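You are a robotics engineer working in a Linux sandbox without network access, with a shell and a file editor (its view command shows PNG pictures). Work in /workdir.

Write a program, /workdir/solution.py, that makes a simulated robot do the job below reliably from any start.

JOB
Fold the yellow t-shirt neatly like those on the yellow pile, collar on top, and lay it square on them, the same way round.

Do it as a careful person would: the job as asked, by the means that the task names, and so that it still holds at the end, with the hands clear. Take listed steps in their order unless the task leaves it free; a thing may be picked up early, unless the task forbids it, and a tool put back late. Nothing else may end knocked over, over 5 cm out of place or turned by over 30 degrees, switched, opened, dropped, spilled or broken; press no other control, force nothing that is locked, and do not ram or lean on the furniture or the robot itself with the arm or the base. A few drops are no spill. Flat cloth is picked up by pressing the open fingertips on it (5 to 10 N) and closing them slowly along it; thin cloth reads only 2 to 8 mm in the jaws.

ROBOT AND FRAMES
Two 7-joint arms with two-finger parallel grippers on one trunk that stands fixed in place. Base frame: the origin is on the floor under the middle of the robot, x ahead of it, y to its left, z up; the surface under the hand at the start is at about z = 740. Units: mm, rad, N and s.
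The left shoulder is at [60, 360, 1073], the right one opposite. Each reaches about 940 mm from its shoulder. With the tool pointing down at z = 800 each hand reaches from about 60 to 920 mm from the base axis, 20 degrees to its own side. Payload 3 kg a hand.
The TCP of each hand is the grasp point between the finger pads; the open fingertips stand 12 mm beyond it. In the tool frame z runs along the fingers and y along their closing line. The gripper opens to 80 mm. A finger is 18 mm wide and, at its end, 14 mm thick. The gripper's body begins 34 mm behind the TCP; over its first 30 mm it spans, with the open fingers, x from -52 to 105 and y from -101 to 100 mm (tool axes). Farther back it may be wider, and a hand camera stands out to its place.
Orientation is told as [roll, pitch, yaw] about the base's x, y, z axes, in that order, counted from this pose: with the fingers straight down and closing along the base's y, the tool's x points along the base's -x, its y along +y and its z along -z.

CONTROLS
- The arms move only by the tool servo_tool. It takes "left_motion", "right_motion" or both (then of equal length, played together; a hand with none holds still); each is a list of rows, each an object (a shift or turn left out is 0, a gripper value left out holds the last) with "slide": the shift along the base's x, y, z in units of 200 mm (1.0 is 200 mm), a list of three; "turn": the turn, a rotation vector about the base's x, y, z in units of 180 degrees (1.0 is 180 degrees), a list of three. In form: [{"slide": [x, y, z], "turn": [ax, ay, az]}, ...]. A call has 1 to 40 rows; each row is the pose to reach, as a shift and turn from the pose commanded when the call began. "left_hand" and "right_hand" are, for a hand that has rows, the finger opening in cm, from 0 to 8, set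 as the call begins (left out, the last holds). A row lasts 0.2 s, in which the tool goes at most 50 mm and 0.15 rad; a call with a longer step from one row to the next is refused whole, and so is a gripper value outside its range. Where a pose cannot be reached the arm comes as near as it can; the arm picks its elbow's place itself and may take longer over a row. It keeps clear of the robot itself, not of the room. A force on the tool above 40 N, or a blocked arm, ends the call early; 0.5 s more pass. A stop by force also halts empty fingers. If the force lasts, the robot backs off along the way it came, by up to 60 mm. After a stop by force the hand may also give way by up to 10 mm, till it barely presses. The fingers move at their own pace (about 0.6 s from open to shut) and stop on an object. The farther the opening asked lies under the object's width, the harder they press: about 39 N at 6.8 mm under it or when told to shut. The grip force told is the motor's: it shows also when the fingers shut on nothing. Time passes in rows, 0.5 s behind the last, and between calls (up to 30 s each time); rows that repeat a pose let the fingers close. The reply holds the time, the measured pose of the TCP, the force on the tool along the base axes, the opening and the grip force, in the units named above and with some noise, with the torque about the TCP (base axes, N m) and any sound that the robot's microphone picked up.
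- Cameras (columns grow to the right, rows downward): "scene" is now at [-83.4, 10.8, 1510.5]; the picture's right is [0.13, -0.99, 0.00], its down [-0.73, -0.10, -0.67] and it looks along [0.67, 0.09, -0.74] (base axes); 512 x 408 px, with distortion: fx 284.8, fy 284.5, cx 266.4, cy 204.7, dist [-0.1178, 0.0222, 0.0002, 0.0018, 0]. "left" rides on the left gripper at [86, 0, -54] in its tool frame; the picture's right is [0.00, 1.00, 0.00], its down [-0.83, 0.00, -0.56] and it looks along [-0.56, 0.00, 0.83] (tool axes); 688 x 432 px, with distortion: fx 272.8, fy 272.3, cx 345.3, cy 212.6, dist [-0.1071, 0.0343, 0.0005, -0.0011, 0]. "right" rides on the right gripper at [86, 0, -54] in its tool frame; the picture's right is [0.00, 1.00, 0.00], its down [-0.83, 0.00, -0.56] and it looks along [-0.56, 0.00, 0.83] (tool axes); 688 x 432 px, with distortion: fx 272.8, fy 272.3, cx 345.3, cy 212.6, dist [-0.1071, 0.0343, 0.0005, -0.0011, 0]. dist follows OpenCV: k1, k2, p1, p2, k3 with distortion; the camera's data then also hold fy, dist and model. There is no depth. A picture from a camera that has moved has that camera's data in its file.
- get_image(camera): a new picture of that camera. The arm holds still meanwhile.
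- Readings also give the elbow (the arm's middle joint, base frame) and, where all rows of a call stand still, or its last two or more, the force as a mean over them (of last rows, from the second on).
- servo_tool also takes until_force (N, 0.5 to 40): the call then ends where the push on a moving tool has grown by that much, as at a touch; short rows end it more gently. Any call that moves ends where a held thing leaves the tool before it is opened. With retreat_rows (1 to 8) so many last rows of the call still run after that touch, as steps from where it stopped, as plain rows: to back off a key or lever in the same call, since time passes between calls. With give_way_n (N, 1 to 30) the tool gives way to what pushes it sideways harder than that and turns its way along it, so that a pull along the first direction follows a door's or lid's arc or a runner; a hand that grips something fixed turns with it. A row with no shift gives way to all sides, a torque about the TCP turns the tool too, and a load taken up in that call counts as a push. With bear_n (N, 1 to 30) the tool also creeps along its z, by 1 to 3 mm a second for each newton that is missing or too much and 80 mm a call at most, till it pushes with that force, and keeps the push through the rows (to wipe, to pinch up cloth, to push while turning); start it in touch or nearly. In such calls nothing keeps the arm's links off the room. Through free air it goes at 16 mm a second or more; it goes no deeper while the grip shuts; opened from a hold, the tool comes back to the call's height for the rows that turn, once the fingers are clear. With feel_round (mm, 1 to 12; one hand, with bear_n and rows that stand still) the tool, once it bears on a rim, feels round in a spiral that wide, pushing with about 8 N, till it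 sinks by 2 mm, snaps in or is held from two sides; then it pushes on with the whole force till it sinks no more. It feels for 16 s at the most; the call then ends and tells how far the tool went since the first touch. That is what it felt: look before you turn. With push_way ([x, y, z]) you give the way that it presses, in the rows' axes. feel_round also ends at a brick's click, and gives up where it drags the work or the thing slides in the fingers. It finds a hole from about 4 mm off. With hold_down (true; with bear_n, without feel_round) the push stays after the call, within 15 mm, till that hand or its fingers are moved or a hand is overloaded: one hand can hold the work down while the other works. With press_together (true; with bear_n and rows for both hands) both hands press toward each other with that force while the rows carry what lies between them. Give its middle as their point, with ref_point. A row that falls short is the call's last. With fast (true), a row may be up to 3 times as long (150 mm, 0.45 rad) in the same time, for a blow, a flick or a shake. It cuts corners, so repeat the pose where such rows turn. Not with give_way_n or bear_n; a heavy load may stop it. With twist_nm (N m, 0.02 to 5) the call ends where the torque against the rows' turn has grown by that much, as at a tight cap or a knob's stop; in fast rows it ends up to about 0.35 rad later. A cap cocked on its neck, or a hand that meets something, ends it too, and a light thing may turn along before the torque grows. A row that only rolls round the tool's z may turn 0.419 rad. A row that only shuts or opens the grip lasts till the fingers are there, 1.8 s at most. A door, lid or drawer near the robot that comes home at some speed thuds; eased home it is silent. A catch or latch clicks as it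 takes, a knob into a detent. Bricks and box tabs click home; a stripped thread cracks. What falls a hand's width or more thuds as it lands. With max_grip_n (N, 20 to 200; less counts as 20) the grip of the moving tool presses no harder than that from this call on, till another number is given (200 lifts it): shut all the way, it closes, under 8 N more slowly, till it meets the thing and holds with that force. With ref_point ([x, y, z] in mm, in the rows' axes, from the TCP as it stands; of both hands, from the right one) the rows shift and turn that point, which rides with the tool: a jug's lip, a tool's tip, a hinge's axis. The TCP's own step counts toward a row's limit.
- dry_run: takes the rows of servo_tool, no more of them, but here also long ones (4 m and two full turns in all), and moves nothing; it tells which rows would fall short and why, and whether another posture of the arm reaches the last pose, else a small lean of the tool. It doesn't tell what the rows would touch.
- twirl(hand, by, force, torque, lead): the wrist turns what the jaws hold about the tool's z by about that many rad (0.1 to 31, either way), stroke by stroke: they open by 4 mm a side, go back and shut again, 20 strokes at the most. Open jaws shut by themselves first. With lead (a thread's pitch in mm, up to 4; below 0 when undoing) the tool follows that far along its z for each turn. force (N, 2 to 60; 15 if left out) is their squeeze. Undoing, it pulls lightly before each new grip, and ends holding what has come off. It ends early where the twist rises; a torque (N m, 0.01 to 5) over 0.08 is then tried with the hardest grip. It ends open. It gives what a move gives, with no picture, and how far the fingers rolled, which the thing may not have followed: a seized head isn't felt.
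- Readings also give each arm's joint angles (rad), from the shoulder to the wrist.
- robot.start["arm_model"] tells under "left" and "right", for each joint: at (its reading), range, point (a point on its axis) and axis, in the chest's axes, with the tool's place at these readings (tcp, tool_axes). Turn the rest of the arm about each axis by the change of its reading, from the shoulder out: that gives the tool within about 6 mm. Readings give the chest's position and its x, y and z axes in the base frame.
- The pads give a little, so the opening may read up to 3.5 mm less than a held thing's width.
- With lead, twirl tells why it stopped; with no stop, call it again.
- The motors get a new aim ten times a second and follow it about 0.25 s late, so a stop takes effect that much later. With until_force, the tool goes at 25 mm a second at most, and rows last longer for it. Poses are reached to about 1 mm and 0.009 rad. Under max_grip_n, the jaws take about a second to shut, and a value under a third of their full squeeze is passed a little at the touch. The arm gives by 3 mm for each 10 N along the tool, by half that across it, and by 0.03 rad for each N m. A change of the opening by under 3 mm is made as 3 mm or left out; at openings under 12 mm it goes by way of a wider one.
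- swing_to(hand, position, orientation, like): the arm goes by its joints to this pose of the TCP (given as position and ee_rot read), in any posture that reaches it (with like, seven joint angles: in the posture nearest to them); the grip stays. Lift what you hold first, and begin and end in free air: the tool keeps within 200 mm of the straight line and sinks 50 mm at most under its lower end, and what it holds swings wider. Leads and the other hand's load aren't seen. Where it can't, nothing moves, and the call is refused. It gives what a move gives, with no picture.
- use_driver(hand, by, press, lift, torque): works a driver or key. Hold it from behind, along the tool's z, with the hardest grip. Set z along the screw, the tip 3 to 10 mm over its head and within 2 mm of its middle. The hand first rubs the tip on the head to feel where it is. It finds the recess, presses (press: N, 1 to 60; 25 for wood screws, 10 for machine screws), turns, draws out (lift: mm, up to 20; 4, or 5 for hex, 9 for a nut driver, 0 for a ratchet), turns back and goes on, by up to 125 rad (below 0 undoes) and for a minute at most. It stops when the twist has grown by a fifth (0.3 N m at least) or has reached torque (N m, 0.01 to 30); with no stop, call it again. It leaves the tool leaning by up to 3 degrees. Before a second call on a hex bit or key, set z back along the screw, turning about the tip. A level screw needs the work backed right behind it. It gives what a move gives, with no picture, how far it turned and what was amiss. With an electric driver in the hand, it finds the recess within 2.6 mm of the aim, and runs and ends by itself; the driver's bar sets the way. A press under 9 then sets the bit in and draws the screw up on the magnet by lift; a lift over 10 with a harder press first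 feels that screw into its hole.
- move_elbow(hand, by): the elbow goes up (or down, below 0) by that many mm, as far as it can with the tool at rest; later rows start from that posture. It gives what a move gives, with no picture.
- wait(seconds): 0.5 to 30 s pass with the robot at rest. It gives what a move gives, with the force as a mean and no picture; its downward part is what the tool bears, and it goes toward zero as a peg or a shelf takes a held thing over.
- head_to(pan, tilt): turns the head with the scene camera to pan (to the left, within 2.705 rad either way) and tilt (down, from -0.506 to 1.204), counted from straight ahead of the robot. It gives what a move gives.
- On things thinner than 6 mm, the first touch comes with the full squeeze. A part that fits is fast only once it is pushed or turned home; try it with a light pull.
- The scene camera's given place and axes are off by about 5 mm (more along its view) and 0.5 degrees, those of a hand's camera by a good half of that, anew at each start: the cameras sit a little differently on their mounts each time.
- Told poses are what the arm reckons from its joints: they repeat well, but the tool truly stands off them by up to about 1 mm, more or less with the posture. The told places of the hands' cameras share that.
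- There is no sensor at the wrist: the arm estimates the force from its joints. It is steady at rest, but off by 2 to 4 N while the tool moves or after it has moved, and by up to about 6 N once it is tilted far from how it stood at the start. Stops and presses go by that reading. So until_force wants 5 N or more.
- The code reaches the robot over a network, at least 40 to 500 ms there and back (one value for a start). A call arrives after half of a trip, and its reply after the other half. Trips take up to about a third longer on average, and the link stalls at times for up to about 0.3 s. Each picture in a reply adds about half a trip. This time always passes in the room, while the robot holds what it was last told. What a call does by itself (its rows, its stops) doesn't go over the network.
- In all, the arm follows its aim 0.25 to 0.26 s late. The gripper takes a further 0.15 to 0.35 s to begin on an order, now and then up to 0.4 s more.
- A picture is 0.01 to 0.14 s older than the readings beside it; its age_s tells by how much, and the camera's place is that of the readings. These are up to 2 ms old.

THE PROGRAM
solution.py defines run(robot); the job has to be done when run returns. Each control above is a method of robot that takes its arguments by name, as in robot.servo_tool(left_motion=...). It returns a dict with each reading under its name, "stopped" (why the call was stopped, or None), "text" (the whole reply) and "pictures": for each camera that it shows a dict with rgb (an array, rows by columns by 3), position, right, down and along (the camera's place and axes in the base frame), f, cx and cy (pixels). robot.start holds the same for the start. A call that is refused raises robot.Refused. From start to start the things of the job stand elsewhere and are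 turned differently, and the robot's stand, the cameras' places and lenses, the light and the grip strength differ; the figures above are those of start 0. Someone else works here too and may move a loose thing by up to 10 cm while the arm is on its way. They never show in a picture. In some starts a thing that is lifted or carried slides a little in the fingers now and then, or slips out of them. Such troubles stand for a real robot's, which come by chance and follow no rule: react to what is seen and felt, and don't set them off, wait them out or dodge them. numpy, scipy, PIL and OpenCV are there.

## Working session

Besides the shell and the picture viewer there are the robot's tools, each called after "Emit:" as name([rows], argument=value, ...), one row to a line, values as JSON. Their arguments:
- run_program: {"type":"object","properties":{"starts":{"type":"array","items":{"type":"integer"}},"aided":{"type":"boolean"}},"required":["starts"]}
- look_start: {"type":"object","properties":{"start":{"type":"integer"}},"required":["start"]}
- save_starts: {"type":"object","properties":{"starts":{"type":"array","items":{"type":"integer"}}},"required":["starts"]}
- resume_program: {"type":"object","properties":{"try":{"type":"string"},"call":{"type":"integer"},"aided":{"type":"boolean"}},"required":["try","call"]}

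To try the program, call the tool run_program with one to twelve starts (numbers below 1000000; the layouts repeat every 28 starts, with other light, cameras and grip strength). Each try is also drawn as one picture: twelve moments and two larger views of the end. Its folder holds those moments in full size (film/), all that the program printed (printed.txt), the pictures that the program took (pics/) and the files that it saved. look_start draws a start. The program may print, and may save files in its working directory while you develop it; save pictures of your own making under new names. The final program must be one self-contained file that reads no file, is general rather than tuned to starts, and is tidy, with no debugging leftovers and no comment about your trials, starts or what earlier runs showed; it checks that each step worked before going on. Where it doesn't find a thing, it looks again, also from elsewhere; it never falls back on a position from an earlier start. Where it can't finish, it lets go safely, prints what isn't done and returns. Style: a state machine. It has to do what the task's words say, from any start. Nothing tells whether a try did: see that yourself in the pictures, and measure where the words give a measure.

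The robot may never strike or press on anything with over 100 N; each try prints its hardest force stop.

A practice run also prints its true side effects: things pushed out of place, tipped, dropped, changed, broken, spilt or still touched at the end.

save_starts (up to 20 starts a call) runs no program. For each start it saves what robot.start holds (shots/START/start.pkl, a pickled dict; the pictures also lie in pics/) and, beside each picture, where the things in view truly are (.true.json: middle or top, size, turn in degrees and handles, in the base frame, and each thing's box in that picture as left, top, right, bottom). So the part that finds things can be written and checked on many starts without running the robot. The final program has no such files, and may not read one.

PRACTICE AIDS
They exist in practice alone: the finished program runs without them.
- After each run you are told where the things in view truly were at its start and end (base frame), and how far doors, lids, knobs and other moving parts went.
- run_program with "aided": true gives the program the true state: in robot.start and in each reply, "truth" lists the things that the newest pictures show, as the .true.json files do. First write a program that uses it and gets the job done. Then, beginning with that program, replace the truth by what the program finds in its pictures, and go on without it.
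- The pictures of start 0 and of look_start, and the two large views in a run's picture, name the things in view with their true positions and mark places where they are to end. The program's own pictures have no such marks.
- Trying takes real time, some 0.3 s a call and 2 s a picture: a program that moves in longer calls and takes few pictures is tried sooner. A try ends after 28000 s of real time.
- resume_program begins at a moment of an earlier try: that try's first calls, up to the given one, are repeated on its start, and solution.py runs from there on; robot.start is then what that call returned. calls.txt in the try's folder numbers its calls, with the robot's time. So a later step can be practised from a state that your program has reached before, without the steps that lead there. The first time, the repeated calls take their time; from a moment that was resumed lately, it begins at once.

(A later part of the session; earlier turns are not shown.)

```bash
cd /workdir && sed -n 420,800p shirt.py
```

```text
    def call(self, tool, **arguments):
        reply = getattr(self.robot, tool)(**arguments)
        if "left_position" in reply:
            self.now = reply
        return reply

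    def mind_elbow(self, hand):
        """Keep the elbow high and in line with its shoulder, away from the trunk and the wall."""
        joints = np.array(self.now[hand + "_joint angles"])
        free = self.position(hand)[2] > TABLE + 115 and len(self.holding) < 2
        if free and joints[1] < 0.7 and abs(joints[0] - joints[2]) > self.play[hand]:
            joints[[0, 2]] = joints[[0, 2]].mean()
            try:
                self.call("swing_to", hand=hand, position=self.now[hand + "_position"],
                          orientation=self.now[hand + "_ee_rot"], like=joints.tolist())
                return
            except self.robot.Refused:
                note("swing refused")
        arm = unit(wrist(hand, self.position(hand), self.turn(hand)))
        elbow = np.array(self.now[hand + "_elbow"]) - shoulder(hand)
        elbow -= arm * (elbow @ arm)
        up = unit([0, 0, 1] - arm * arm[2])
        if unit(elbow) @ up < np.cos(np.radians(30)):
            self.call("move_elbow", hand=hand, by=float(0.8 * (np.linalg.norm(elbow) * up[2] - elbow[2])))

    def move(self, ways, step=48.0, grip=None, pause=0, rest=0, **options):
        """Take each hand along its list of poses; `pause` and `rest` are still rows before and after."""
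        def numbers(hand, point, turn):
            yaw, lean = split_yaw(hand, point, turn)
            return np.r_[point, lean, np.radians(yaw)]

        def pose(state):
            return state[:3], Rotation.from_rotvec(state[3:6]) * attitude(np.degrees(state[6]))

        for hand in ways:
            if ways[hand]:
                self.mind_elbow(hand)
        last = {h: numbers(h, self.position(h), self.turn(h)) for h in ways}
        states = {h: [last[h]] * pause for h in ways}
        for poses in zip(*ways.values()):
            goals = {h: numbers(h, point, pose(last[h])[1] if turn is None else turn)
                     for h, (point, turn) in zip(ways, poses)}
            changes = np.array([goals[h] - last[h] for h in ways])
            count = max(np.linalg.norm(changes[:, :3], axis=1).max() / step,
                        np.linalg.norm(changes[:, 3:], axis=1).max() / 0.135)
            for h in ways:
                states[h] += list(np.linspace(last[h], goals[h], int(count) + 2)[1:])
            last = goals
        for h in ways:
            states[h] += [last[h]] * rest
        for h, opening in (grip or {}).items():
            options[h + "_hand"] = opening / 10
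            if opening > 0:
                self.holding.discard(h)
        for first in range(0, max(map(len, states.values())), 40):
            for h in ways:
                point, back = self.position(h), self.turn(h).inv()
                options[h + "_motion"] = [
                    {"slide": ((p - point) / 200).tolist(), "turn": ((q * back).as_rotvec() / np.pi).tolist()}
                    for p, q in map(pose, states[h][first:first + 40])]
            stopped = self.call("servo_tool", **options)["stopped"]
            lost = {h for h in self.holding if not self.has_cloth(h)}
            if lost:
                self.holding -= lost
                raise Setback("the cloth slipped out of the %s hand" % " and ".join(sorted(lost)))
            if stopped and "until_force" in options:
                return True
            if stopped:
                raise Setback("a move was stopped: %s" % stopped)
            if "bear_n" not in options:
                ends = {h: states[h][first:first + 40][-1][:3] for h in ways}
                if any(np.linalg.norm(self.position(h) - ends[h]) > 40 for h in ways):
                    raise Setback("a hand fell short of its goal")
        return False

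    def stay(self, hands, rows=1, **options):
        self.move({h: [] for h in hands}, rest=rows, **options)

    def park(self, hand):
        """Swing an empty hand to its resting pose, in the posture that the arm had at the start."""
        point, turn = parked(hand)
        try:
            self.call("swing_to", hand=hand, position=list(point), orientation=turn.as_euler("xyz").tolist(),
                      like=list(self.robot.start[hand + "_joint angles"]))
        except self.robot.Refused:
            self.move({hand: [(point, turn)]})

    def close(self, hands, **options):
        """Shut these hands; tell whether each has cloth."""
        self.stay(hands, grip={h: 0 for h in hands}, **options)
        self.holding |= {h for h in hands if self.has_cloth(h)}
        self.grips += 1
        return self.holding >= set(hands)


# ---------------------------------------------------------------- the job

Pinch = namedtuple("Pinch", "cost point yaw pitch end_yaw")


def sideways(hand, pitch=-75):
    return attitude(-75 * SIDE[hand], pitch)


def parked(hand):
    return (580, 270 if hand == "left" else -450, 1130), attitude(-20 * SIDE[hand])


def crowding(points):
    """The hand nearer to the robot, and how far it lies on its own side of the other arm."""
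    near = min(HANDS, key=lambda h: points[h][0])
    far = OTHER[near]
    base = shoulder(far)[:2]
    return near, SIDE[near] * (points[near] - base) @ perp(unit(points[far] - base))


class Job:
    def __init__(self, robot):
        self.arms = Arms(robot)
        self.gain = {name: white_balance(p["rgb"]) for name, p in robot.start["pictures"].items()}
        self.basket_home = self.again = None
        self.hem_hands, self.regrasps, self.misses = set(), [], 0
        self.holds, self.expected = [], []

    # ---- seeing

    def shot(self, camera):
        picture = self.arms.call("get_image", camera=camera)["pictures"][camera]
        return Shot(picture, self.gain[camera], camera != "scene")

    def viewpoint(self, hand, target, height, yaw=0):
        point = at(np.asarray(target) + toward(yaw) * (95 - 0.34 * height), TABLE + height - 68)
        turn = attitude(yaw, 10)
        while extension(hand, point, turn) > 700:
            point[:2] -= 5 * toward(azimuth(hand, point))
        return point, turn

    def look(self, hand, target, height=470, yaw=0):
        """Picture of a place on the table; an idle other hand goes out of the way."""
        ways, other = {hand: [self.viewpoint(hand, target, height, yaw)]}, OTHER[hand]
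        if other not in self.arms.holding:
            ways[other] = [parked(other)]
        self.arms.move(ways, grip={h: 80 for h in ways}, rest=1)
        return self.shot(hand)

    def shirt_in(self, plan):
        found = blobs(plan.cloth & self.top & ~morph(self.pile.mask, cv2.MORPH_DILATE, 16), 6000)
        if not found:
            raise Setback("the shirt is not where it was put")
        return found[0]

    def measure_pile(self, shot, around):
        low, high = shot.plan(TABLE + 6), shot.plan(PILE_TOP - 2)
        found = blobs(low.cloth & high.cloth, 20000)
        mask = min(found, key=lambda m: np.linalg.norm(GRID[m].mean(0) - around))
        angle = heading(GRID[mask].mean(0) - GRID[mask & high.red].mean(0))
        return Block(mask, angle)

    def measure_basket(self, shot, around):
        plan = shot.plan(RIM)
        table = np.any(blobs(plan.table, 3000), 0) & self.top
        solid = morph(convex(table) & ~table & plan.seen, cv2.MORPH_OPEN, 25)
        mask = convex(min(blobs(solid, 20000), key=lambda m: np.linalg.norm(GRID[m].mean(0) - around)))
        middle, sides, angle = cv2.minAreaRect(GRID[mask].astype(np.float32))
        self.basket = Frame(middle, wrap(angle + 90 * (sides[1] > sides[0]), 180))
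        self.basket_width = min(sides)
        self.to_basket = distance_map(mask)
        note("basket", np.round(middle), np.round(sides), "%.1f" % self.basket.angle)

    # ---- handling

    def low_pose(self, hand, point, yaw):
        """Cost and pitch of a pose with the fingertips on the table, within reach and clear of the basket."""
        if abs(yaw - easy_yaw(hand, point)) > WRIST:
            return 1e3, 0
        point = at(point, TABLE + 12)
        options = []
        for pitch in range(-18, 31, 4):
            turn = attitude(yaw, pitch)
            corners = point + turn.apply(BODY)
            overlap = np.minimum(RIM + 5 - corners[:, 2], 8 - value_at(self.to_basket, corners)).max()
            strain = extension(hand, point, turn) - 705
            options.append((0.8 * abs(pitch) + 5 * max(overlap, 0) + 8 * max(strain, 0), pitch))
        return min(options)

    def plan_pinch(self, hand, point, closing, fuss=1.0, end=None, turned=0):
        """The best pinch at a point, closing along about this heading; it is to go to `end`, turned so far."""
        options = []
        for yaw in usable(hand, point, closing - 90 + np.arange(0, 360, 15)):
            cost, pitch = self.low_pose(hand, point, yaw)
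            cost += fuss * abs(wrap(yaw + 90 - closing, 180))
            twist = 0
            if end is not None and cost < 1e3:
                extra, twist = min((0.8 * abs(t) + self.low_pose(hand, end, yaw + turned + t)[0], t)
                                   for t in (0, -15, 15, -30, 30, -60, 60))
                cost += extra
            options.append(Pinch(cost, point, yaw, pitch, yaw + turned + twist))
        return min(options, key=lambda pinch: pinch.cost)

    def pinch(self, pinches, opening, thickness=4, scoop=None, floor=TABLE):
        """Press the open fingertips on the cloth and close them; a hand that misses tries again, wider."""
        arms, ways = self.arms, {}
        for hand, pinch in pinches.items():
            note("pinch", hand, np.round(pinch.point), "cost %.0f yaw %.0f pitch %d end %.0f" % (pinch.cost, *pinch[2:]))
            ways[hand] = [reaching(hand, at(pinch.point, floor + 170), pinch.yaw)]
        for extra in (0, 12, 24):
            for hand in ways:
                turn = attitude(pinches[hand].yaw, pinches[hand].pitch)
                turn = turn if scoop is None else tilt(scoop, P["carry_tilt"]) * turn
                ways[hand] += [(at(pinches[hand].point, floor + z), turn) for z in (90, 34 + thickness, 15 + thickness)]
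            arms.move(ways, grip={h: min(opening + extra, 80) for h in ways})
            for _ in range(4):
                arms.stay(ways, rows=4, bear_n=8)
                if all(arms.now[h + "_wrist_force"][2] > 4 for h in ways):
                    break
            if arms.close(ways, bear_n=8):
                return
            ways = {h: [(arms.position(h) + [0, 0, 50], None)] for h in ways if h not in arms.holding}
            note("missed", list(ways))
            arms.move(ways)
            ways = {h: [] for h in ways}
        raise Setback("a pinch caught nothing")

    def let_go(self, hands, opening=36, away=(0, 0)):
        arms = self.arms
        ways = {h: [(arms.position(h) + at(away, up), None) for up in (35, 110)] for h in hands}
        arms.move(ways, grip={h: opening for h in hands}, pause=4)

    def pat(self, frame, spots, z):
        """Press the cloth flat at these spots with the right hand's fingertips."""
        yaw = min(usable("right", frame.origin, frame.angle + np.array([0, 180])),
                  key=lambda yaw: abs(yaw - easy_yaw("right", frame.origin)))
        self.arms.move({"right": [reaching("right", at(frame.world(spots[0]), z + 100), yaw)]}, grip={"right": 24})
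        self.arms.move({"right": [reaching("right", at(frame.world(spot), z + up), yaw)
                                  for spot in spots for up in (50, 50, 0, 0, 0, 50)]}, step=30)

    def smooth(self, frame, levels, z):
        """Set the fingertips on the middle line and part them, to draw out a crease."""
        yaw = min(usable("right", frame.origin, frame.angle + np.array([0, 180])),
                  key=lambda yaw: abs(yaw - easy_yaw("right", frame.origin)))
        for level in levels:
            above, on = (reaching("right", at(frame.world([0, level]), z + up), yaw) for up in (55, 0))
            self.arms.move({"right": [above, above, above, on]}, grip={"right": 30}, step=30)
            self.arms.move({"right": [above]}, grip={"right": 58}, pause=4)

    def pair(self):
        """Middle, heading and length of the line from the right hand to the left."""
        left, right = (self.arms.position(h) for h in HANDS)
        return (left + right) / 2, 90 + wrap(heading(left - right) - 90), np.linalg.norm((left - right)[:2])

    def carry(self, stages, **options):
        """Move both hands as a pair; a stage is middle, heading, length, both yaws and both least leans."""
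        middle, line, span = self.pair()
        last = np.r_[middle, line, span, [self.arms.yaw(h) for h in HANDS], 0, 0]
        ways = {h: [] for h in HANDS}
        for stage in map(np.hstack, stages):
            for state in np.linspace(last, stage, int(abs(stage[3] - last[3]) / 22) + 2)[1:]:
                for i, h in enumerate(HANDS):
                    point = state[:3] + at(SIDE[h] * state[4] / 2 * toward(state[3]), 0)
                    ways[h].append(reaching(h, point, state[5 + i], state[7 + i]))
            last = stage
        self.arms.move(ways, **options)

    def tighten(self, most):
        """Part the hands till the cloth between them is taut; gives the distance at which it hangs straight."""
        arms = self.arms
        _, line, span = self.pair()
        extra = at(toward(line), 0) * max(most - span, 10) / 2
        taut = arms.move({h: [(arms.position(h) + SIDE[h] * extra, None)] for h in HANDS}, step=5, until_force=6)
        note("span %.0f -> %.0f" % (span, self.pair()[2]))
        return self.pair()[2] - (18 if taut else 8)

    def lay_out(self, end, line, end_yaws, hang, most):
        """Lift the shirt by both hands, draw it taut and trail it onto the table till the hands are at `end`."""
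        middle, first, span = self.pair()
        yaws = np.array([self.arms.yaw(h) for h in HANDS])
        end_yaws = np.array([end_yaws[h] for h in HANDS])
        across = line > 135
        drag = toward(line - 90 if across else 180)
        held = min(line, 115)
        early = first + (held - first) / 4
        self.carry([(middle + [0, 0, 110], early, span - 6, yaws + early - first, (8, 8)),
                    ((610, -40, TABLE + hang + 80), held, span - 10, end_yaws + held - line, (20, 15))])
        span = self.tighten(most)
        self.shot("scene")

        def stage(before, height):
            duck = across * min(height / 300, 1)
            return (at(end - before * drag, TABLE + height), line, span, end_yaws - [P["duck_yaw"] * duck, 0],
                    (12 + (P["duck_lean"] - 12) * duck, P["far_lean"] if duck > 0.3 else 8))

        self.carry([stage(hang + P["tow"] + 10, hang + 45)], rest=3)
        self.carry([stage(hang + P["tow"], hang), stage(hang / 2 + P["tow"], hang / 2),
                    stage(35 + P["tow"], 50), stage(0, 27)], step=35)
        self.let_go(HANDS)
        self.lies_around = end - LENGTH / 2 * drag
        return span

    def swing_over(self, ends, yaws, rises, lean):
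        """Carry each hand in an arc to its end point, the fingers trailing more and more."""
        arms, ways = self.arms, {}
        for hand, end in ends.items():
            start, first = arms.position(hand), arms.yaw(hand)
            ways[hand] = []
            for t in np.linspace(0, 1, 11)[1:]:
                across = (1 - np.cos(np.pi * t)) / 2
                point = start + (end - start) * across
                point[2] = max(point[2], TABLE + 15 + rises[hand] * np.sin(np.pi * t))
                ways[hand].append((point, first + (yaws[hand] - first) * across, across))
            back = heading(start - end)
            final = (leaning(hand, end, yaws[hand], back, lean)[1] * reaching(hand, end, yaws[hand])[1].inv()).magnitude()
            note("lean", hand, "%.0f" % np.degrees(final))
            ways[hand] = [leaning(hand, point, yaw, back, np.degrees(final) * across) for point, yaw, across in ways[hand]]
        arms.move(ways, step=30, rest=1)

    def slide_basket(self, goal):
        """Take the basket by its right wall and slide it to this frame."""
        arms, hand = self.arms, "left"
        for _ in range(4):
            basket = self.basket
            if np.linalg.norm(basket.origin - goal.origin) < 18 and abs(wrap(basket.angle - goal.angle, 180)) < 8:
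                return
            wall = [self.basket_width / 2 - 6, 0]

            def pose(frame, z):
                return at(frame.world(wall), z), attitude(frame.angle)

            arms.move({hand: [pose(basket, RIM + 70), pose(basket, RIM + 20), pose(basket, RIM - 16)]}, grip={hand: 56})
            arms.stay([hand], grip={hand: 0})
            note("basket wall", arms.now[hand + "_finger_gap"])
            if arms.now[hand + "_finger_gap"] > 1.5:
                arms.move({hand: [pose(basket, RIM - 14), pose(goal, RIM - 14), pose(goal, RIM - 16)]}, step=25)
            self.let_go([hand], 56)
            self.measure_basket(self.look(hand, goal.origin - [0, 60], 420), goal.origin)
        raise Setback("the basket would not slide")

    # ---- states

    def survey(self):
        arms = self.arms
        arms.move({"left": [self.viewpoint("left", (540, 180), 520)],
                   "right": [self.viewpoint("right", (540, -330), 520)]}, rest=1)
        plan = self.shot("right").plan(TABLE)
        table = blobs(plan.table, 100000)[0]
        self.near = np.median([GRID[:, j, 0][table[:, j]].min() for j in np.flatnonzero(table.any(0))])
        self.top = (GRID[..., 0] > self.near + 3) & (GRID[..., 0] < self.near + 700)
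        self.top &= GRID[..., 1] > GRID[table][:, 1].min()
        things = [GRID[m].mean(0) for m in blobs(plan.cloth & self.top, 8000)]
        heap, pile = max(things, key=lambda p: p[1]), min(things, key=lambda p: p[1])
        arms.move({"left": [self.viewpoint("left", heap, 450)],
                   "right": [self.viewpoint("right", pile, 400)]}, rest=1)
        self.pile = self.measure_pile(self.shot("right"), pile)
        shot = self.shot("left")
        table = blobs(shot.plan(TABLE).table & self.top, 50000)[0]
        self.left_edge = np.median([GRID[i, :, 1][table[i]].max() for i in np.flatnonzero(table.any(1))])
        self.top &= GRID[..., 1] < self.left_edge + 20
        arms.play["left"] = np.interp(self.left_edge, [470, 570], [0.45, 1.1])
        if self.near > 440:
            P.update(slant=3, duck_yaw=45, duck_lean=60)
        self.measure_basket(shot, heap)
        self.heap = GRID[self.shirt_in(shot.plan(RIM + 15))].mean(0)
        note("near", self.near, "left", self.left_edge, self.pile, "heap", self.heap.round())
        return self.pick_up

    def pick_up(self):
        """Lift the shirt out of the basket."""
        arms, hand = self.arms, "left"
        arms.move({hand: [reaching(hand, at(self.heap, z), 0) for z in (RIM + 80, RIM + 8 - 12 * self.misses)]},
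                  grip={hand: 80})
        if not arms.close([hand]):
            self.misses = (self.misses + 1) % 3
            raise Setback("the grip in the basket caught nothing")
        arms.move({hand: [reaching(hand, at(self.heap, 1150), 0, least=10)]})
        self.regrasps, self.hem_hands, self.misses = [], set(), 0
        return self.shake_out

    def pick_corner(self):
        """Lift the shirt off the table by the point that looks most like a corner of its hem."""
        mask = self.shirt.mask
        depth = distance_map(mask)
```

```bash
cd /workdir && sed -n 800,1141p shirt.py
```

```text
        depth = distance_map(mask)
        rim = (depth < -11) & (depth > -15) & (GRID[..., 0] > self.near + 25)
        points, costs = GRID[rim], 300 * squareness(mask)[rim]
        costs += np.maximum(np.min([np.linalg.norm(points - shoulder(h)[:2], axis=1) for h in HANDS], 0) - 780, 0)
        costs += np.maximum(50 - value_at(distance_map(self.pile.mask), points), 0)
        spot = points[costs.argmin()]
        inward = heading(GRID[mask][np.linalg.norm(GRID[mask] - spot, axis=1) < 60].mean(0) - spot)
        pinches = {h: self.plan_pinch(h, spot, inward, 0.3) for h in HANDS}
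        hand = min(HANDS, key=lambda h: pinches[h].cost + 40 * (h == "left"))
        self.arms.move({OTHER[hand]: [parked(OTHER[hand])]})
        self.pinch({hand: pinches[hand]}, 44, thickness=12)
        self.arms.move({hand: [reaching(hand, at(spot, 1150), pinches[hand].yaw, least=10)]})
        self.regrasps = [hand] if self.shirt.local(spot)[1] < LENGTH / 2 else []
        self.hem_hands = set(self.regrasps)
        return self.shake_out

    def lowest_point(self, holder):
        """Let the free hand face the hanging shirt's lower end and find it with two cameras."""
        arms, hand = self.arms, OTHER[holder]
        top = arms.position(holder)
        scene = self.shot("scene")
        sheet = np.array([[top[0], top[1] + dy, z] for dy in range(-120, 121, 5) for z in range(900, int(top[2]), 5)])
        sheet = sheet[scene.shows_cloth(sheet, self.pile.box(25))]
        if len(sheet) < 100:
            raise Setback("nothing hangs from the hand")
        low = np.sort(sheet[:, 2])[3]
        ahead = sideways(hand).apply(DOWN[:, 2])
        arms.move({hand: [(at(top, low) - 250 * ahead, sideways(hand))]}, grip={hand: 80})
        steps = np.arange(-150, 150, 5.0)
        cloud = np.stack(np.meshgrid(top[0] + steps, top[1] + steps, low + np.arange(-80, 100, 5.0)), -1).reshape(-1, 3)
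        cloud = cloud[self.shot(hand).shows_cloth(cloud)]
        cloud = cloud[self.shot("scene").shows_cloth(cloud, self.pile.box(25))]
        if len(cloud) < 50:
            raise Setback("the lower end of the shirt was not found")
        low = np.sort(cloud[:, 2])[5]
        return at(np.median(cloud[cloud[:, 2] < low + 14], 0), low + 18), ahead

    def hang_point(self, holder):
        return np.array([560, -20, 1450] if holder == "left" else [590, -190, 1450])

    def shake_out(self):
        """Pass the shirt from hand to hand by its lowest point till it hangs between two far corners."""
        arms = self.arms
        holder = min(arms.holding)
        hand, top = OTHER[holder], self.hang_point(holder)
        if abs(arms.now["head pan, tilt"][1] - 0.5) > 0.05:
            arms.call("head_to", pan=-0.1, tilt=0.5)
        arms.move({holder: [(top, sideways(holder, -50))],
                   hand: [((top[0] - 60, top[1] + SIDE[hand] * 280, 1170), sideways(hand))]}, grip={hand: 80}, rest=2)
        if holder == "right" and self.basket_home is None:
            return self.make_room
        tip, ahead = self.lowest_point(holder)
        tip[2] += 12 * self.misses
        arms.move({hand: [(tip - 100 * ahead, None), (tip + (8 + 6 * min(self.misses, 2)) * ahead, None)]}, step=45)
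        if not arms.close([hand]):
            arms.move({hand: [(tip - 200 * ahead, None)]}, grip={hand: 80}, pause=3)
            self.misses = (self.misses + 1) % 5
            if self.misses:
                return self.shake_out
            raise Setback("the lower end of the shirt could not be caught")
        self.misses = 0
        self.regrasps.append(hand)
        self.hem_hands = {self.regrasps[0]}
        self.span = np.linalg.norm(tip - arms.position(holder))
        note("regrasp", len(self.regrasps), hand, "length %.0f" % self.span)
        if len(self.regrasps) >= 3 and self.span > 425 or len(self.regrasps) >= 4 and self.span > 350:
            return self.find_corner
        arms.move({h: [((top[0], -70 + SIDE[h] * 0.4 * self.span, 1300), sideways(h, -45))] for h in HANDS})
        arms.stay([holder], rows=4, grip={holder: 80})
        return self.shake_out

    def make_room(self):
        """Slide the emptied basket to the table's left edge."""
        self.measure_basket(self.look("left", self.basket.origin, 420), self.basket.origin)
        self.basket_home = self.basket
        self.slide_basket(Frame((self.basket.origin[0], min(self.left_edge, 500) - self.basket_width / 2 - 10), 0))
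        return self.shake_out

    def find_corner(self):
        """Lay the shirt down as a triangle, keep the hem's corner and take the triangle's tip."""
        arms, half = self.arms, 0.445 * self.span
        x = max(self.near + 10, 420)
        y = -50 - SIDE[self.regrasps[0]] * (x - 420)
        arms.move({h: [((560, y + SIDE[h] * 0.9 * half, 1250), sideways(h, -40)),
                       reaching(h, (x + 270, y + SIDE[h] * half, 1080), -80 * SIDE[h], least=20)] for h in HANDS}, rest=2)
        arms.move({h: [reaching(h, (x + dx, y + SIDE[h] * half, z), -85 * SIDE[h], least=6)
                       for dx, z in ((230, 1010), (40, 830), (0, 795))] for h in HANDS}, step=35)
        arms.call("head_to", pan=-0.15, tilt=0.8)
        points = GRID[self.shirt_in(self.shot("scene").plan(TABLE + 8))]
        tip = (points[points[:, 0] > points[:, 0].max() - 45][:, 1].mean() - y) / half
        keeper = self.regrasps[0]
        if self.span > 425 and tip * SIDE[keeper] < -0.15:
            keeper = OTHER[keeper]
        hand, self.hem_hands = OTHER[keeper], {keeper}
        note("hem hand", keeper, "apex at %.2f" % tip)
        self.let_go([hand], 60)
        shot = self.look(hand, (x + 150, y + SIDE[hand] * 20), 400, -60 * SIDE[hand])
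        mask = self.shirt_in(shot.plan(TABLE + 8))
        held = arms.position(keeper)[:2]
        points = GRID[mask] - held
        distance = np.linalg.norm(points, axis=1)
        angle = np.degrees(np.arctan2(points[:, 0], points[:, 1] * SIDE[hand]))
        edge = angle[(distance > 150) & (distance < 300)].max()
        on_edge = (distance > 100) & (distance < 310) & (distance * np.radians(edge - angle) < 22)
        corner = points[on_edge][distance[on_edge].argmax()]
        along = unit(corner)
        outward = perp(along) * -SIDE[hand]
        spot = held + along * max(np.linalg.norm(corner) - 35, 200)
        while np.linalg.norm(spot - shoulder(hand)[:2]) > 815 and np.linalg.norm(spot - held) > 160:
            spot -= 5 * along
        band = np.abs((GRID[mask] - spot) @ along) < 8
        spot = spot + outward * (((GRID[mask][band] - spot) @ outward).max() - 6)
        note("corner", (held + corner).round(), "spot", spot.round())
        yaw = easy_yaw(hand, spot) + wrap(heading(outward) - 90 - easy_yaw(hand, spot), 180)
        self.pinch({hand: Pinch(0, spot, yaw, self.low_pose(hand, spot, yaw)[1], yaw)}, 36, thickness=8)
        span = self.lay_out(np.array([np.clip(self.near + 60, 420, 500), -50]), 90, {h: -85 * SIDE[h] for h in HANDS}, 390, 340)
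        self.expected = [0] if span < 300 else [100 * SIDE[hand]]
        self.holds = ["first"]
        return self.inspect

    def inspect(self):
        """See how the shirt lies and choose what it needs next."""
        plan = self.look("right", self.lies_around).plan(TABLE + 6)
        mask = self.shirt_in(plan)
        score, guess = search_outline(mask, plan.red & mask, self.expected, ~self.top)
        self.shirt = shirt = Spread(mask, guess)
        self.face_up = area(plan.red & mask) > 300
        note("inspect %.0f up %d" % (score, self.face_up), shirt)
        last = self.holds[-1] if self.holds else "first"
        between = np.linalg.norm(shirt.shoulder(1, P["U"]) - shirt.shoulder(-1, P["U"]))
        if score < (800 if last == "first" else 1000) or between < 190 or len(self.holds) > 6:
            self.holds = []
            return self.pick_corner
        flat = shirt.overlap > 0.9 and shirt.top_gap < 24
        if last == "hem" and flat and not self.face_up and abs(wrap(shirt.angle + 97)) < 25:
            shirt.centre_on_collar()
            self.folded = 0
            return self.fold_side
        if last == "first" or shirt.overlap < 0.7 or last == "hem" and not flat:
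            return self.take_shoulders
        return self.take_hem

    def take_pair(self, spots, end, line, fuss, hang, most):
        """Pinch two points of one end, the hands so chosen that the shirt ends face down if it can; lay it out."""
        arms, shirt, options = self.arms, self.shirt, []
        for order in (spots, spots[::-1]):
            points = dict(zip(HANDS, shirt.world(order)))
            between = points["left"] - points["right"]
            first = 90 + wrap(heading(between) - 90)
            if abs(first - 90) > 125:
                continue
            body = shirt.world([0, LENGTH / 2]) - points["right"]
            stays = (perp(between) @ body > 0) == (line > 135)
            pinches = {h: self.plan_pinch(h, points[h], shirt.angle, fuss,
                                          end + SIDE[h] * toward(line) * np.linalg.norm(between) / 2, line - first)
                       for h in HANDS}
            cost = sum(p.cost for p in pinches.values()) + max(0, 100 - crowding(points)[1])
            options.append((cost + 400 * (self.face_up == stays and line > 135), pinches, points))
        cost, pinches, points = min(options, key=lambda option: option[0])
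        near, room = crowding(points)
        note("pair cost %.0f room %.0f" % (cost, room))
        if room > 135:
            self.pinch(pinches, P["opening"])
        else:
            far = OTHER[near]
            arms.move({far: [parked(far)]})
            self.pinch({near: pinches[near]}, P["opening"])
            arm, turned = points[near] - points[far], 0
            while crowding(points)[1] < 180 and abs(turned) < 70:
                turned -= 3 * SIDE[near]
                points[near] = points[far] + 0.94 * np.linalg.norm(arm) * toward(heading(arm) + turned)
            arms.move({near: [(arms.position(near) + [0, 0, 50], None),
                              reaching(near, at(points[near], TABLE + 70), arms.yaw(near) + turned, least=15)]})
            self.pinch({far: pinches[far]}, P["opening"])
        self.lay_out(end, line, {h: pinches[h].end_yaw for h in HANDS}, hang, most)

    def trail_end(self, half_span, length):
        """Where the hands end when they trail the shirt to the left, between the pile and the end of their reach."""
        slant = 336 * np.sin(np.radians(P["slant"]))
        x = np.clip(self.near + 228 + slant, 580, max(680, self.near + 194 + slant))
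        far = np.array([x, 0]) - half_span * toward(180 - P["slant"]) - shoulder("right")[:2]
        farthest = np.sqrt(850 ** 2 - far[0] ** 2) - far[1]
        return np.array([x, max(min(farthest, 120), GRID[self.pile.mask][:, 1].max() + length + 25)])

    def take_shoulders(self):
        spots = [self.shirt.shoulder(side, P["U"]) for side in (-1, 1)]
        note("shoulders", np.round(spots).tolist())
        self.hem_hands = set()
        self.holds.append("shoulders")
        self.take_pair(spots, np.array([max(self.near + 70, 420), -50]), 90, 1.0, 345, 2 * P["U"] + 70)
        self.expected = [180]
        return self.inspect

    def take_hem(self):
        spots = [self.shirt.hem(side) for side in (-1, 1)]
        self.hem_hands = set(HANDS)
        self.holds.append("hem")
        self.take_pair(spots, self.trail_end(143, 400), 180 - P["slant"], 0.6, 390, 340)
        self.expected = [-90]
        return self.inspect

    def fold_side(self):
        """Fold the nearer side in, or else the other one, by the hem's corner and the sleeve."""
        shirt, opening = self.shirt, P["fold_open"]
        side = -self.folded or (1 if shirt.u[0] < 0 else -1)
        levels, edges = np.array([10, 335]), np.array([P["fold_hem"], P["fold_cuff"]], float)
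        places = shirt.world(shirt.inner)
        allowed = (places[:, 0] > self.near + 14) & (np.linalg.norm(places - shoulder("right")[:2], axis=1) < 835)
        spots = [shirt.hem(side), shirt.corner([0.8 * side, 0.6], shirt.inner[allowed])]
        if self.folded:
            samples = np.arange(40, 341, 20)
            first = np.polyval(np.polyfit(samples, [shirt.edge(self.folded, level) for level in samples], 1), levels)
            note("first fold", first.round())
            edges -= 0.5 * (first - edges)
        crease = np.column_stack([side * (edges - [14, 4]), levels])
        outward = -side * perp(unit(crease[1] - crease[0]))
        closing = shirt.angle + 90
        pinches = {h: self.plan_pinch(h, shirt.world(spot), closing, 2.0) for h, spot in zip(HANDS, spots)}
        note("side", side, np.round(spots).tolist(), edges.round())
        self.hem_hands = {"left"}
        self.pinch(pinches, opening)
        ends, yaws, rises = {}, {}, {}
        for h, spot in zip(HANDS, spots):
            flap = (spot - crease[0]) @ outward
            end = shirt.world(spot - (2 * flap - opening / 2 - P["bend"]) * outward)
            ends[h] = at(end, TABLE + P["drop"] + 5 * abs(self.folded))
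            yaws[h] = pinches[h].yaw - wrap(pinches[h].yaw + 90 - closing, 180)
            rises[h] = 0.85 * flap
        self.swing_over(ends, yaws, rises, P["lean"])
        self.let_go(HANDS, 24, -side * P["exit"] * shirt.u)
        self.arms.move({"left": [parked("left")]})
        u, v = shirt.local(ends["right"])
        self.pat(shirt, [(u - side * 15, v - 25), (u - side * 15, v + 5), (u + side * 12, v - 10)], TABLE + 22)
        shirt.see(self.shirt_in(self.look("right", shirt.world([0, LENGTH / 2]), 420).plan(TABLE + 8)))
        note("edges", [round(shirt.edge(s, v)) for s in (-1, 1) for v in (30, 200, 320, 370)])
        if self.folded:
            self.strip = Block(shirt.mask, shirt.angle)
            note("strip", self.strip)
            return self.fold_in_half
        self.folded = side
        return self.fold_side

    def fold_in_half(self):
        strip, hand = self.strip, "right"
        level = 2 * (strip.length - P["upper"]) - 58
        end = strip.world([0, level])
        pinch = self.plan_pinch(hand, strip.world([0, 16]), strip.angle, 2.0, end)
        self.hem_hands = set()
        self.pinch({hand: pinch}, P["half_open"], thickness=14, scoop=strip.angle)
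        self.swing_over({hand: at(end, TABLE + P["half_drop"])}, {hand: pinch.end_yaw}, {hand: 145}, P["half_lean"])
        self.let_go([hand], 44, 35 * strip.v)
        self.look(hand, strip.world([0, 0.75 * strip.length]), 360)
        self.pat(strip, [(0, level + 10), (-32, level - 5), (32, level - 5), (0, level - 40)], TABLE + 30)
        shot = self.look(hand, strip.world([0, 0.75 * strip.length]), 360)
        self.packet = Block(self.shirt_in(shot.plan(TABLE + 16)), strip.angle)
        note("packet", self.packet, "collar half %.0f" % (strip.length - strip.local(self.packet.origin)[1]))
        return self.stack

    def stack(self):
        arms, packet, hand = self.arms, self.packet, "right"
        self.pile = pile = self.measure_pile(self.look(hand, self.pile.middle, 400), self.pile.middle)
        note("pile", pile)
        points = packet.local(GRID[packet.mask])
        spot = np.array([0.0, P["carry_depth"]])
        if P["corner"]:
            reach = points @ unit([-1, -1])
            spot = points[reach > reach.max() - 3].mean(0) + 16 * unit([1, 1])
        way = unit([0, packet.length / 2] - spot)
        hang = ((points - spot) @ way).max()
        lifted, laid = packet.angle + heading(way) - 90, pile.angle - heading(way) + 90
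        end = pile.world([-spot[0], spot[1] - 6 + (pile.length + 12 - packet.length - 12) / 2])
        pinch = self.plan_pinch(hand, packet.world(spot), lifted, 3.0, end, wrap(laid - lifted + 180))
        self.hem_hands = set()
        self.pinch({hand: pinch}, P["carry_open"], thickness=26, scoop=lifted)
        arms.move({hand: [reaching(hand, at(packet.world(spot + along * hang * way), TABLE + 15 + up * hang), pinch.yaw)
                          for along, up in ((0.15, 0.35), (0.4, 0.75), (0.75, 1.0), (0.8, 1.35))]}, step=30)
        self.shot("scene")
        yaw = pinch.yaw + wrap(laid - lifted + 180)

        def pose(along, z, lean=0):
            return leaning(hand, at(end + along * toward(laid), z), yaw, laid, lean)

        arms.move({hand: [pose(hang + 22, PILE_TOP + hang + 45)]}, step=30, rest=4)
        self.shot("scene")
        arms.move({hand: [pose(hang + 12, PILE_TOP + hang - 5), pose(45, PILE_TOP + 65, P["carry_lean"]),
                          pose(0, PILE_TOP + 32, P["carry_lean"])]}, step=20, rest=1)
        self.let_go([hand], 40, -20 * toward(laid))
        for again in (0, 1, 2):
            plan = self.look(hand, pile.middle, 360).plan(PILE_TOP + 12)
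            mask = min(blobs(plan.cloth, 20000), key=lambda m: np.linalg.norm(GRID[m].mean(0) - pile.middle))
            note("result", Block(mask, pile.angle))
            if again == 0:
                self.pat(pile, [(0, 22), (-45, 25), (45, 25), (30, 120), (-30, 120), (-30, 170), (30, 170)], PILE_TOP + 26)
            if again == 1:
                self.smooth(pile, (40, 100, 160), PILE_TOP + 26)
        return self.return_basket

    def return_basket(self):
        self.measure_basket(self.look("left", self.basket.origin - [0, 60], 420), self.basket.origin)
        self.slide_basket(self.basket_home)
        return None

    def recover(self):
        """Bring the hands up; go on with the shirt if one still holds it, else look for it."""
        arms = self.arms
        if len(arms.holding) == 2:
            arms.stay(["left"], rows=4, grip={"left": 60})
        arms.move({h: [(arms.position(h) + [0, 0, 12], None)] for h in HANDS})
        arms.move({h: [reaching(h, at(arms.position(h), max(arms.position(h)[2], 1000)), arms.yaw(h), least=15)]
                   for h in HANDS}, grip={h: 60 for h in HANDS if h not in arms.holding}, pause=3)
        for hand in HANDS:
            if hand not in arms.holding:
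                arms.park(hand)
        if self.again:
            return self.again
        self.holds, self.expected = [], []
        if arms.holding:
            self.regrasps = list(arms.holding & self.hem_hands)
            return self.shake_out
        if self.basket_home is None:
            return self.survey
        mask = self.shirt_in(self.look("right", (self.near + 280, -100), 520).plan(TABLE + 15))
        self.lies_around = GRID[mask].mean(0)
        return self.inspect


def run(robot):
    job = Job(robot)
    state, setbacks = job.survey, 0
    while state and job.arms.now["time"] < P["limit"] and setbacks < 5:
        note("STATE", state.__name__)
        grips = job.arms.grips
        try:
            state = state()
        except Setback as trouble:
            note("SETBACK", trouble)
            if state != job.recover:
                untouched = job.arms.grips == grips and state in (job.fold_side, job.fold_in_half, job.stack)
                job.again = state if untouched and job.again != state else None
            state, setbacks = job.recover, setbacks + 1
        if state and state.__name__ == P["stop"]:
            break
```

```bash
cd /workdir && cat dev.py mock.py solution.py brief.py show.sh pilev.py perr.py sidecal.py; ls runs
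```

```text
import json,time,pickle,traceback
import numpy as np
class Logged:
    """Dev proxy: logs each call and the truth to log.txt."""
    def __init__(s,robot):
        s._r=robot; s.start=robot.start; s.Refused=robot.Refused; s._f=open('log.txt','w'); s._n=0; s._t=time.time(); s.last=robot.start; s._p=0
    def say(s,*a): print(*a,file=s._f,flush=True)
    def __getattr__(s,name):
        def call(**kw):
            r=getattr(s._r,name)(**kw); s._n+=1
            if 'left_position' in r: s.last=r
            L=s.last; f=lambda v:'('+','.join('%.0f'%x for x in v)+')'
            ex=' '.join(f'{k}={v}' for k,v in kw.items() if not k.endswith('motion'))
            s.say(f"[{s._n}] t={L['time']:.1f} real={time.time()-s._t:.0f} {name if name!='servo_tool' else ''} {ex} "+' '.join(f"{h[0].upper()}{f(L[h+'_position'])} g{L[h+'_finger_gap']} F{f(L[h+'_wrist_force'])}" for h in('left','right'))+' E '+' '.join(f(L[h+'_elbow']) for h in('left','right'))+' Q '+' '.join(','.join('%.2f'%x for x in L[h+'_joint angles']) for h in('left','right'))+(f" STOP {r['stopped']}" if r.get('stopped') else '')+(' SHORT '+r['text'][:300].replace('\n',' ') if 'short' in r.get('text','') else ''))
            if name=='get_image':
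                s.say('  PIC',s._p,kw['camera'],json.dumps(r.get('truth',[]))); s._p+=1
            return r
        return call
def which_start(robot):
    for s in range(28):
        d=pickle.load(open(f'/workdir/shots/{s}/start.pkl','rb'))
        if np.allclose(d['left_position'],robot.start['left_position'],atol=1): return s
    return -1
def launch(robot,module,variant=lambda st:{}):
    st=which_start(robot); robot=Logged(robot)
    v=variant(st); module.P.update(v); robot.say('# VARIANT',st,v)
    module.note=lambda *a:robot.say('#',*a)
    try: module.run(robot)
    except Exception: robot.say('# CRASH',traceback.format_exc()); print('CRASH')
import sys,pickle,numpy as np,traceback
from scipy.spatial.transform import Rotation as Rot
import shirt as S, kin, hybrid
from vis import load
from sh import pics
class Mock:
    Refused=RuntimeError
    def __init__(s,st):
        s.start=pickle.load(open(f'shots/{st}/start.pkl','rb')); s.ps=pics(f'007_start{st}'); s.n=0
        s.pose={h:(np.array(s.start[h+'_position']),Rot.identity()) for h in S.HANDS}; s.gap={h:80 for h in S.HANDS}; s.t=0; s.ht=(0,.8)
    def reply(s,**k):
        r=dict(time=s.t,stopped=None,text='',**k); r['head pan, tilt']=s.ht
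        for h in S.HANDS: r.update({h+'_position':s.pose[h][0].tolist(),h+'_ee_rot':s.pose[h][1].as_euler('xyz').tolist(),h+'_finger_gap':s.gap[h],h+'_wrist_force':[0,0,8],h+'_elbow':[60,360*S.SIDE[h],1400],h+'_joint angles':[.1,.2,.1,2,0,1,0]})
        return r
    def head_to(s,pan,tilt): s.ht=(pan,tilt); s.t+=1; return s.reply()
    def move_elbow(s,**k): return s.reply()
    def swing_to(s,**k): return s.reply()
    def servo_tool(s,**k):
        for h in S.HANDS:
            rows=k.get(h+'_motion')
            if not rows: continue
            assert 1<=len(rows)<=40
            p0,q0=s.pose[h]; pp,qq=p0,q0; worst=0
            for r in rows:
                p=p0+200*np.array(r['slide']); q=Rot.from_rotvec(np.pi*np.array(r['turn']))*q0
                assert np.linalg.norm(p-pp)<=50 and (q*qq.inv()).magnitude()<=.15,(np.linalg.norm(p-pp),(q*qq.inv()).magnitude())
                pp,qq=p,q; e=S.extension(h,p,q)
                if e>worst: worst,wp=e,(p.round(),q.as_euler('xyz',degrees=True).round())
            if worst>716: print('   UNREACH',hybrid.caller()[3:6],h,'%.0f'%worst,*wp)
            s.pose[h]=(pp,qq)
            if h+'_hand' in k: s.gap[h]=k[h+'_hand']*10 or 3
            n=len(rows)
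        s.t+=.2*n+.7; return s.reply()
    def get_image(s,camera):
        c=hybrid.caller(); i=s.n if 'survey' in c else 1 if 'stack' in c else 2; s.n+=1
        return s.reply(pictures={camera:load(s.ps[i])})
if __name__=='__main__':
    st,angle,face,plan=int(sys.argv[1]),float(sys.argv[2]),int(sys.argv[3]),sys.argv[4]
    hybrid.install(angle,face); S.P.update(corner=int(plan=='A'),limit=900)
    def slide(s,goal): s.basket=goal; s.to_basket=S.distance_map(S.filled(goal.world([[-95,-130],[95,-130],[95,130],[-95,130]])))
    S.Job.slide_basket=slide
    S.note=lambda *a:print('#',*a) if '-v' in sys.argv or a[0]=='pinch' and float(a[3].split()[1])>45 or a[0]=='SETBACK' or a[0].startswith('pair') or a[0]=='lean' else None
    print('=====',sys.argv[1:]); m=Mock(st); S.run(m); print('time',m.t)
import sys
sys.path.insert(0,'/workdir')
import shirt,dev
C1=dict(corner=0,fold_hem=60,fold_cuff=90); C2=dict(corner=0,fold_hem=50,fold_cuff=88,half_lean=0,half_drop=42,carry_lean=30)
K1=dict(corner=1,fold_hem=60,fold_cuff=90); K2=dict(corner=1,fold_hem=70,fold_cuff=92,half_lean=50,half_drop=68,carry_lean=30)
V={2:C1,12:C1,16:C1,4:C2,18:C2,1:C2,5:K1,22:K1,9:K1,13:K2,7:K2,19:K2}
def run(robot):
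    dev.launch(robot,shirt,lambda st:dict(V[st],limit=385,stop='return_basket'))
import sys,re,glob
run=sys.argv[1]; n=int(sys.argv[2]) if len(sys.argv)>2 else 900
for d in sorted(glob.glob(f'runs/{run}_start*'),key=lambda s:int(s.split('start')[1])):
    if len(sys.argv)>3 and d.split('start')[1] not in sys.argv[3:]: continue
    out=[];t=0;pic=-1
    for l in open(d+'/log.txt'):
        m=re.match(r'\[(\d+)\] t=([\d.]+)',l)
        if m:
            t=float(m[2]); c=m[1]
            if 'STOP' in l and 'until_force' not in l: out.append('STOP@'+c)
            if 'SHORT' in l: out.append('SHORT@'+c)
        if l.startswith('  PIC'): pic=int(l.split()[1])
        if l.startswith('# '):
            l=l[2:].strip()
            if l.startswith('STATE'): out.append(f'|{l[6:]}@{t:.0f}/p{pic+1}' if 'shake' not in l else '.')
            elif l.startswith(('pinch','near ','corner','VARIANT','basket','pair','shoulders','hem hand','pile')) and not l.startswith('near fold'): pass
            elif l.startswith('regrasp'): w=l.split(); out.append(w[2][0]+w[4])
            else: out.append(l.replace('SETBACK','!!').replace('the ','').replace('overlap ','').replace('face_up','up'))
    print(d.split('start')[1]+':',' '.join(out)[:n]); print()
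#!/bin/bash
# show.sh RUN START lo hi
awk -v lo=$3 -v hi=$4 '/^\[/{n=substr($1,2,length($1)-2)+0} n>=lo && n<=hi && !/^  PIC/' runs/$1_start$2/log.txt | sed -E 's/real=[0-9]+ //; s/ SHORT time.*/ SHORT/; s/ like=\[[^]]*\]//; s/ orientation=\[[^]]*\]//' | cut -c1-${5:-330}; echo
import sys
from folds import *
ims=[]
def box(im,run,i,c):
    P=[x for x in truths(run)[i] if x['name']=='folded yellow t-shirt']
    if not P: return im
    p=max(P,key=lambda x:x['centre'][2]); a=np.radians(p['yaw']); u=np.array([np.cos(a),np.sin(a)]); v=np.array([-u[1],u[0]])
    q=[np.array(p['centre'][:2])+i_*94.5*u+j*114.5*v for i_,j in((1,1),(1,-1),(-1,-1),(-1,1))]
    px=np.array([[c[1]+170-y,c[0]+150-x] for x,y in q]).astype(np.int32); cv2.polylines(im,[px],True,(255,0,255),1); return im
def on_pile(run,i):
    c=[x for x in truths(run)[i] if x['name']=='yellow t-shirt'][0]['centre']
    return box(row(run,[i],1.0,795,(150,150))[0],run,i,c)
if __name__=='__main__':
  for st in sys.argv[2:]:
    run=f'{sys.argv[1]}_start{st}'; p=[i for n,i in marks(run) if n=='stack'][0]; n=len(pics(run))
    ims+=row(run,[p-3],1.6,756,(240,240))
    ims+=row(run,[p-1],1.0,756,(150,150))
    ims.append(cv2.resize(tile(run,p+2,(0,300),(0,300),1.0,raw=True),(300,300)))
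    for i in (p+3,p+4,p+5):
        ims.append(on_pile(run,i) if i<n else ims[-1]*0)
  save('v/a.png',sheet(ims,6))
import sys,glob,json,re
import numpy as np
from seq import truths
def pile_frame(T):
    for i in sorted(T,reverse=True):
        P=[x for x in T[i] if x['name']=='folded yellow t-shirt']
        if P:
            p=max(P,key=lambda x:x['centre'][2]); a=np.radians(p['yaw']+90); v=np.array([np.cos(a),np.sin(a)]); u=np.array([v[1],-v[0]])
            return i,lambda q:(np.array(q[:2])-p['centre'][:2])@np.array([u,v]).T
if __name__=='__main__':
  for st in sys.argv[2:]:
    run=f'{sys.argv[1]}_start{st}'; T=truths(run); i,loc=pile_frame(T)
    t=[x for x in T[i] if x['name']=='yellow t-shirt'][0]
    print(st,'corners',[loc(c).round().astype(int).tolist() for c in t['corners']],'neck',loc(t['neck']).round(),'centre',loc(t['centre']).round(),'top',t['top_z'])
    L=open(f'runs/{run}/log.txt').read()
    m=re.findall(r'# pile Block\((-?\d+),(-?\d+) a(-?[\d.]+) (\d+)x(\d+)',L)[-1]; print('    measured pile',loc([float(m[0]),float(m[1])]).round(),m[2:])
    tail=L[L.rindex('# pile Block'):]
    for l in tail.split('\n'):
        if 'right_hand=4.0' in l: print('    hand',loc([float(x) for x in re.search(r' R\(([^)]*)\)',prev)[1].split(',')]).round(),re.search(r' R\([^)]*\) g[\d.]+',prev)[0])
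        if l.startswith('['): prev=l
import sys,glob,re,numpy as np
import shirt as S
rows=[]
for run in sys.argv[1:]:
  for d in sorted(glob.glob(f'runs/{run}_start*'),key=lambda s:int(s.split('start')[1])):
    L=[l for l in open(d+'/log.txt') if not l.startswith('  PIC')]
    for k,l in enumerate(L):
        if l.startswith('# side'):
            m=re.match(r'# side (-?1) (\[\[.*\]\]) \[ *([\d.]+) +([\d.]+)',l); side=int(m[1]); spots=np.array(eval(m[2])); plan=np.array([float(m[3]),float(m[4])])
            pin=[re.match(r'# pinch \w+ \[ *(-?[\d.]+) +(-?[\d.]+)\] cost (\d+) yaw (-?\d+) pitch (-?\d+)',x) for x in L[k+1:k+3]]
            W=np.array([[float(p[1]),float(p[2])] for p in pin]); ang=S.heading(W[1]-W[0])-S.heading(spots[1]-spots[0])+90
            F=S.Frame((0,0),ang); F=S.Frame(W[0]-F.world(spots[0]),ang)
            pos=lambda x,h:np.array([float(q) for q in re.search(' '+h+r'\(([^)]*)\) g',x)[1].split(',')])
            gap=lambda x,h:float(re.search(' '+h+r'\([^)]*\) g([\d.]+)',x)[1])
            j=k; 
            try:
                while not L[j].startswith('# lean'): j+=1
                a=L[j-1]; 
                while not L[j].startswith('['): j+=1
                while 'move_elbow' in L[j] or 'swing_to' in L[j]: j+=1
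                b=L[j]
                while not L[j].startswith('# edges'): j+=1
            except IndexError: continue
            e=np.array(eval(L[j][8:])).reshape(2,4)[int(side>0)]
            s=[F.local(pos(a,h))*[side,1] for h in 'LR']; t=[F.local(pos(b,h))*[side,1] for h in 'LR']
            mid=[(s[i][0]+t[i][0])/2 for i in (0,1)]
            print(d[5:].replace('_start',':').ljust(7),'%2d'%side,'hem',s[0].round().astype(int),'mid %.0f'%mid[0],'g%.1f'%gap(a,'L'),'-> %d (%+.0f)'%(e[0],e[0]-mid[0]),'| v200 %d'%e[1],'| cuff',s[1].round().astype(int),'yaw %d p%s'%(S.wrap(float(pin[1][4])-ang,180),pin[1][5]),'mid %.0f'%mid[1],'g%.1f'%gap(a,'R'),'-> %d %d (%+.0f)'%(e[2],e[3],e[2]-mid[1]))
003_start0
004_start1
004_start2
004_start7
005_start1
005_start10
005_start12
005_start15
005_start17
005_start18
005_start20
005_start24
005_start27
005_start6
005_start8
005_start9
006_start0
006_start1
006_start10
006_start11
006_start2
006_start3
006_start4
006_start5
006_start6
006_start7
006_start8
006_start9
007_start0
007_start13
007_start14
007_start16
007_start19
007_start21
007_start22
007_start25
007_start26
007_start3
007_start6
007_start7
008_start0
008_start1
008_start10
008_start12
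008_start15
008_start17
008_start18
008_start20
008_start24
008_start27
008_start6
008_start8
009_start0
009_start13
009_start14
009_start16
009_start19
009_start21
009_start22
009_start26
009_start3
009_start6
009_start7
009_start9
010_start0
010_start13
010_start16
010_start19
010_start26
010_start6
011_start0
011_start1
011_start10
011_start15
011_start17
011_start18
011_start19
011_start22
011_start24
011_start6
011_start8
011_start9
012_start17
013_start8
014_start11
014_start12
014_start13
014_start14
014_start16
014_start18
014_start2
014_start22
014_start3
014_start4
014_start5
014_start7
015_start1
015_start12
015_start13
015_start16
015_start18
015_start19
015_start2
015_start22
015_start4
015_start5
015_start7
015_start9
```

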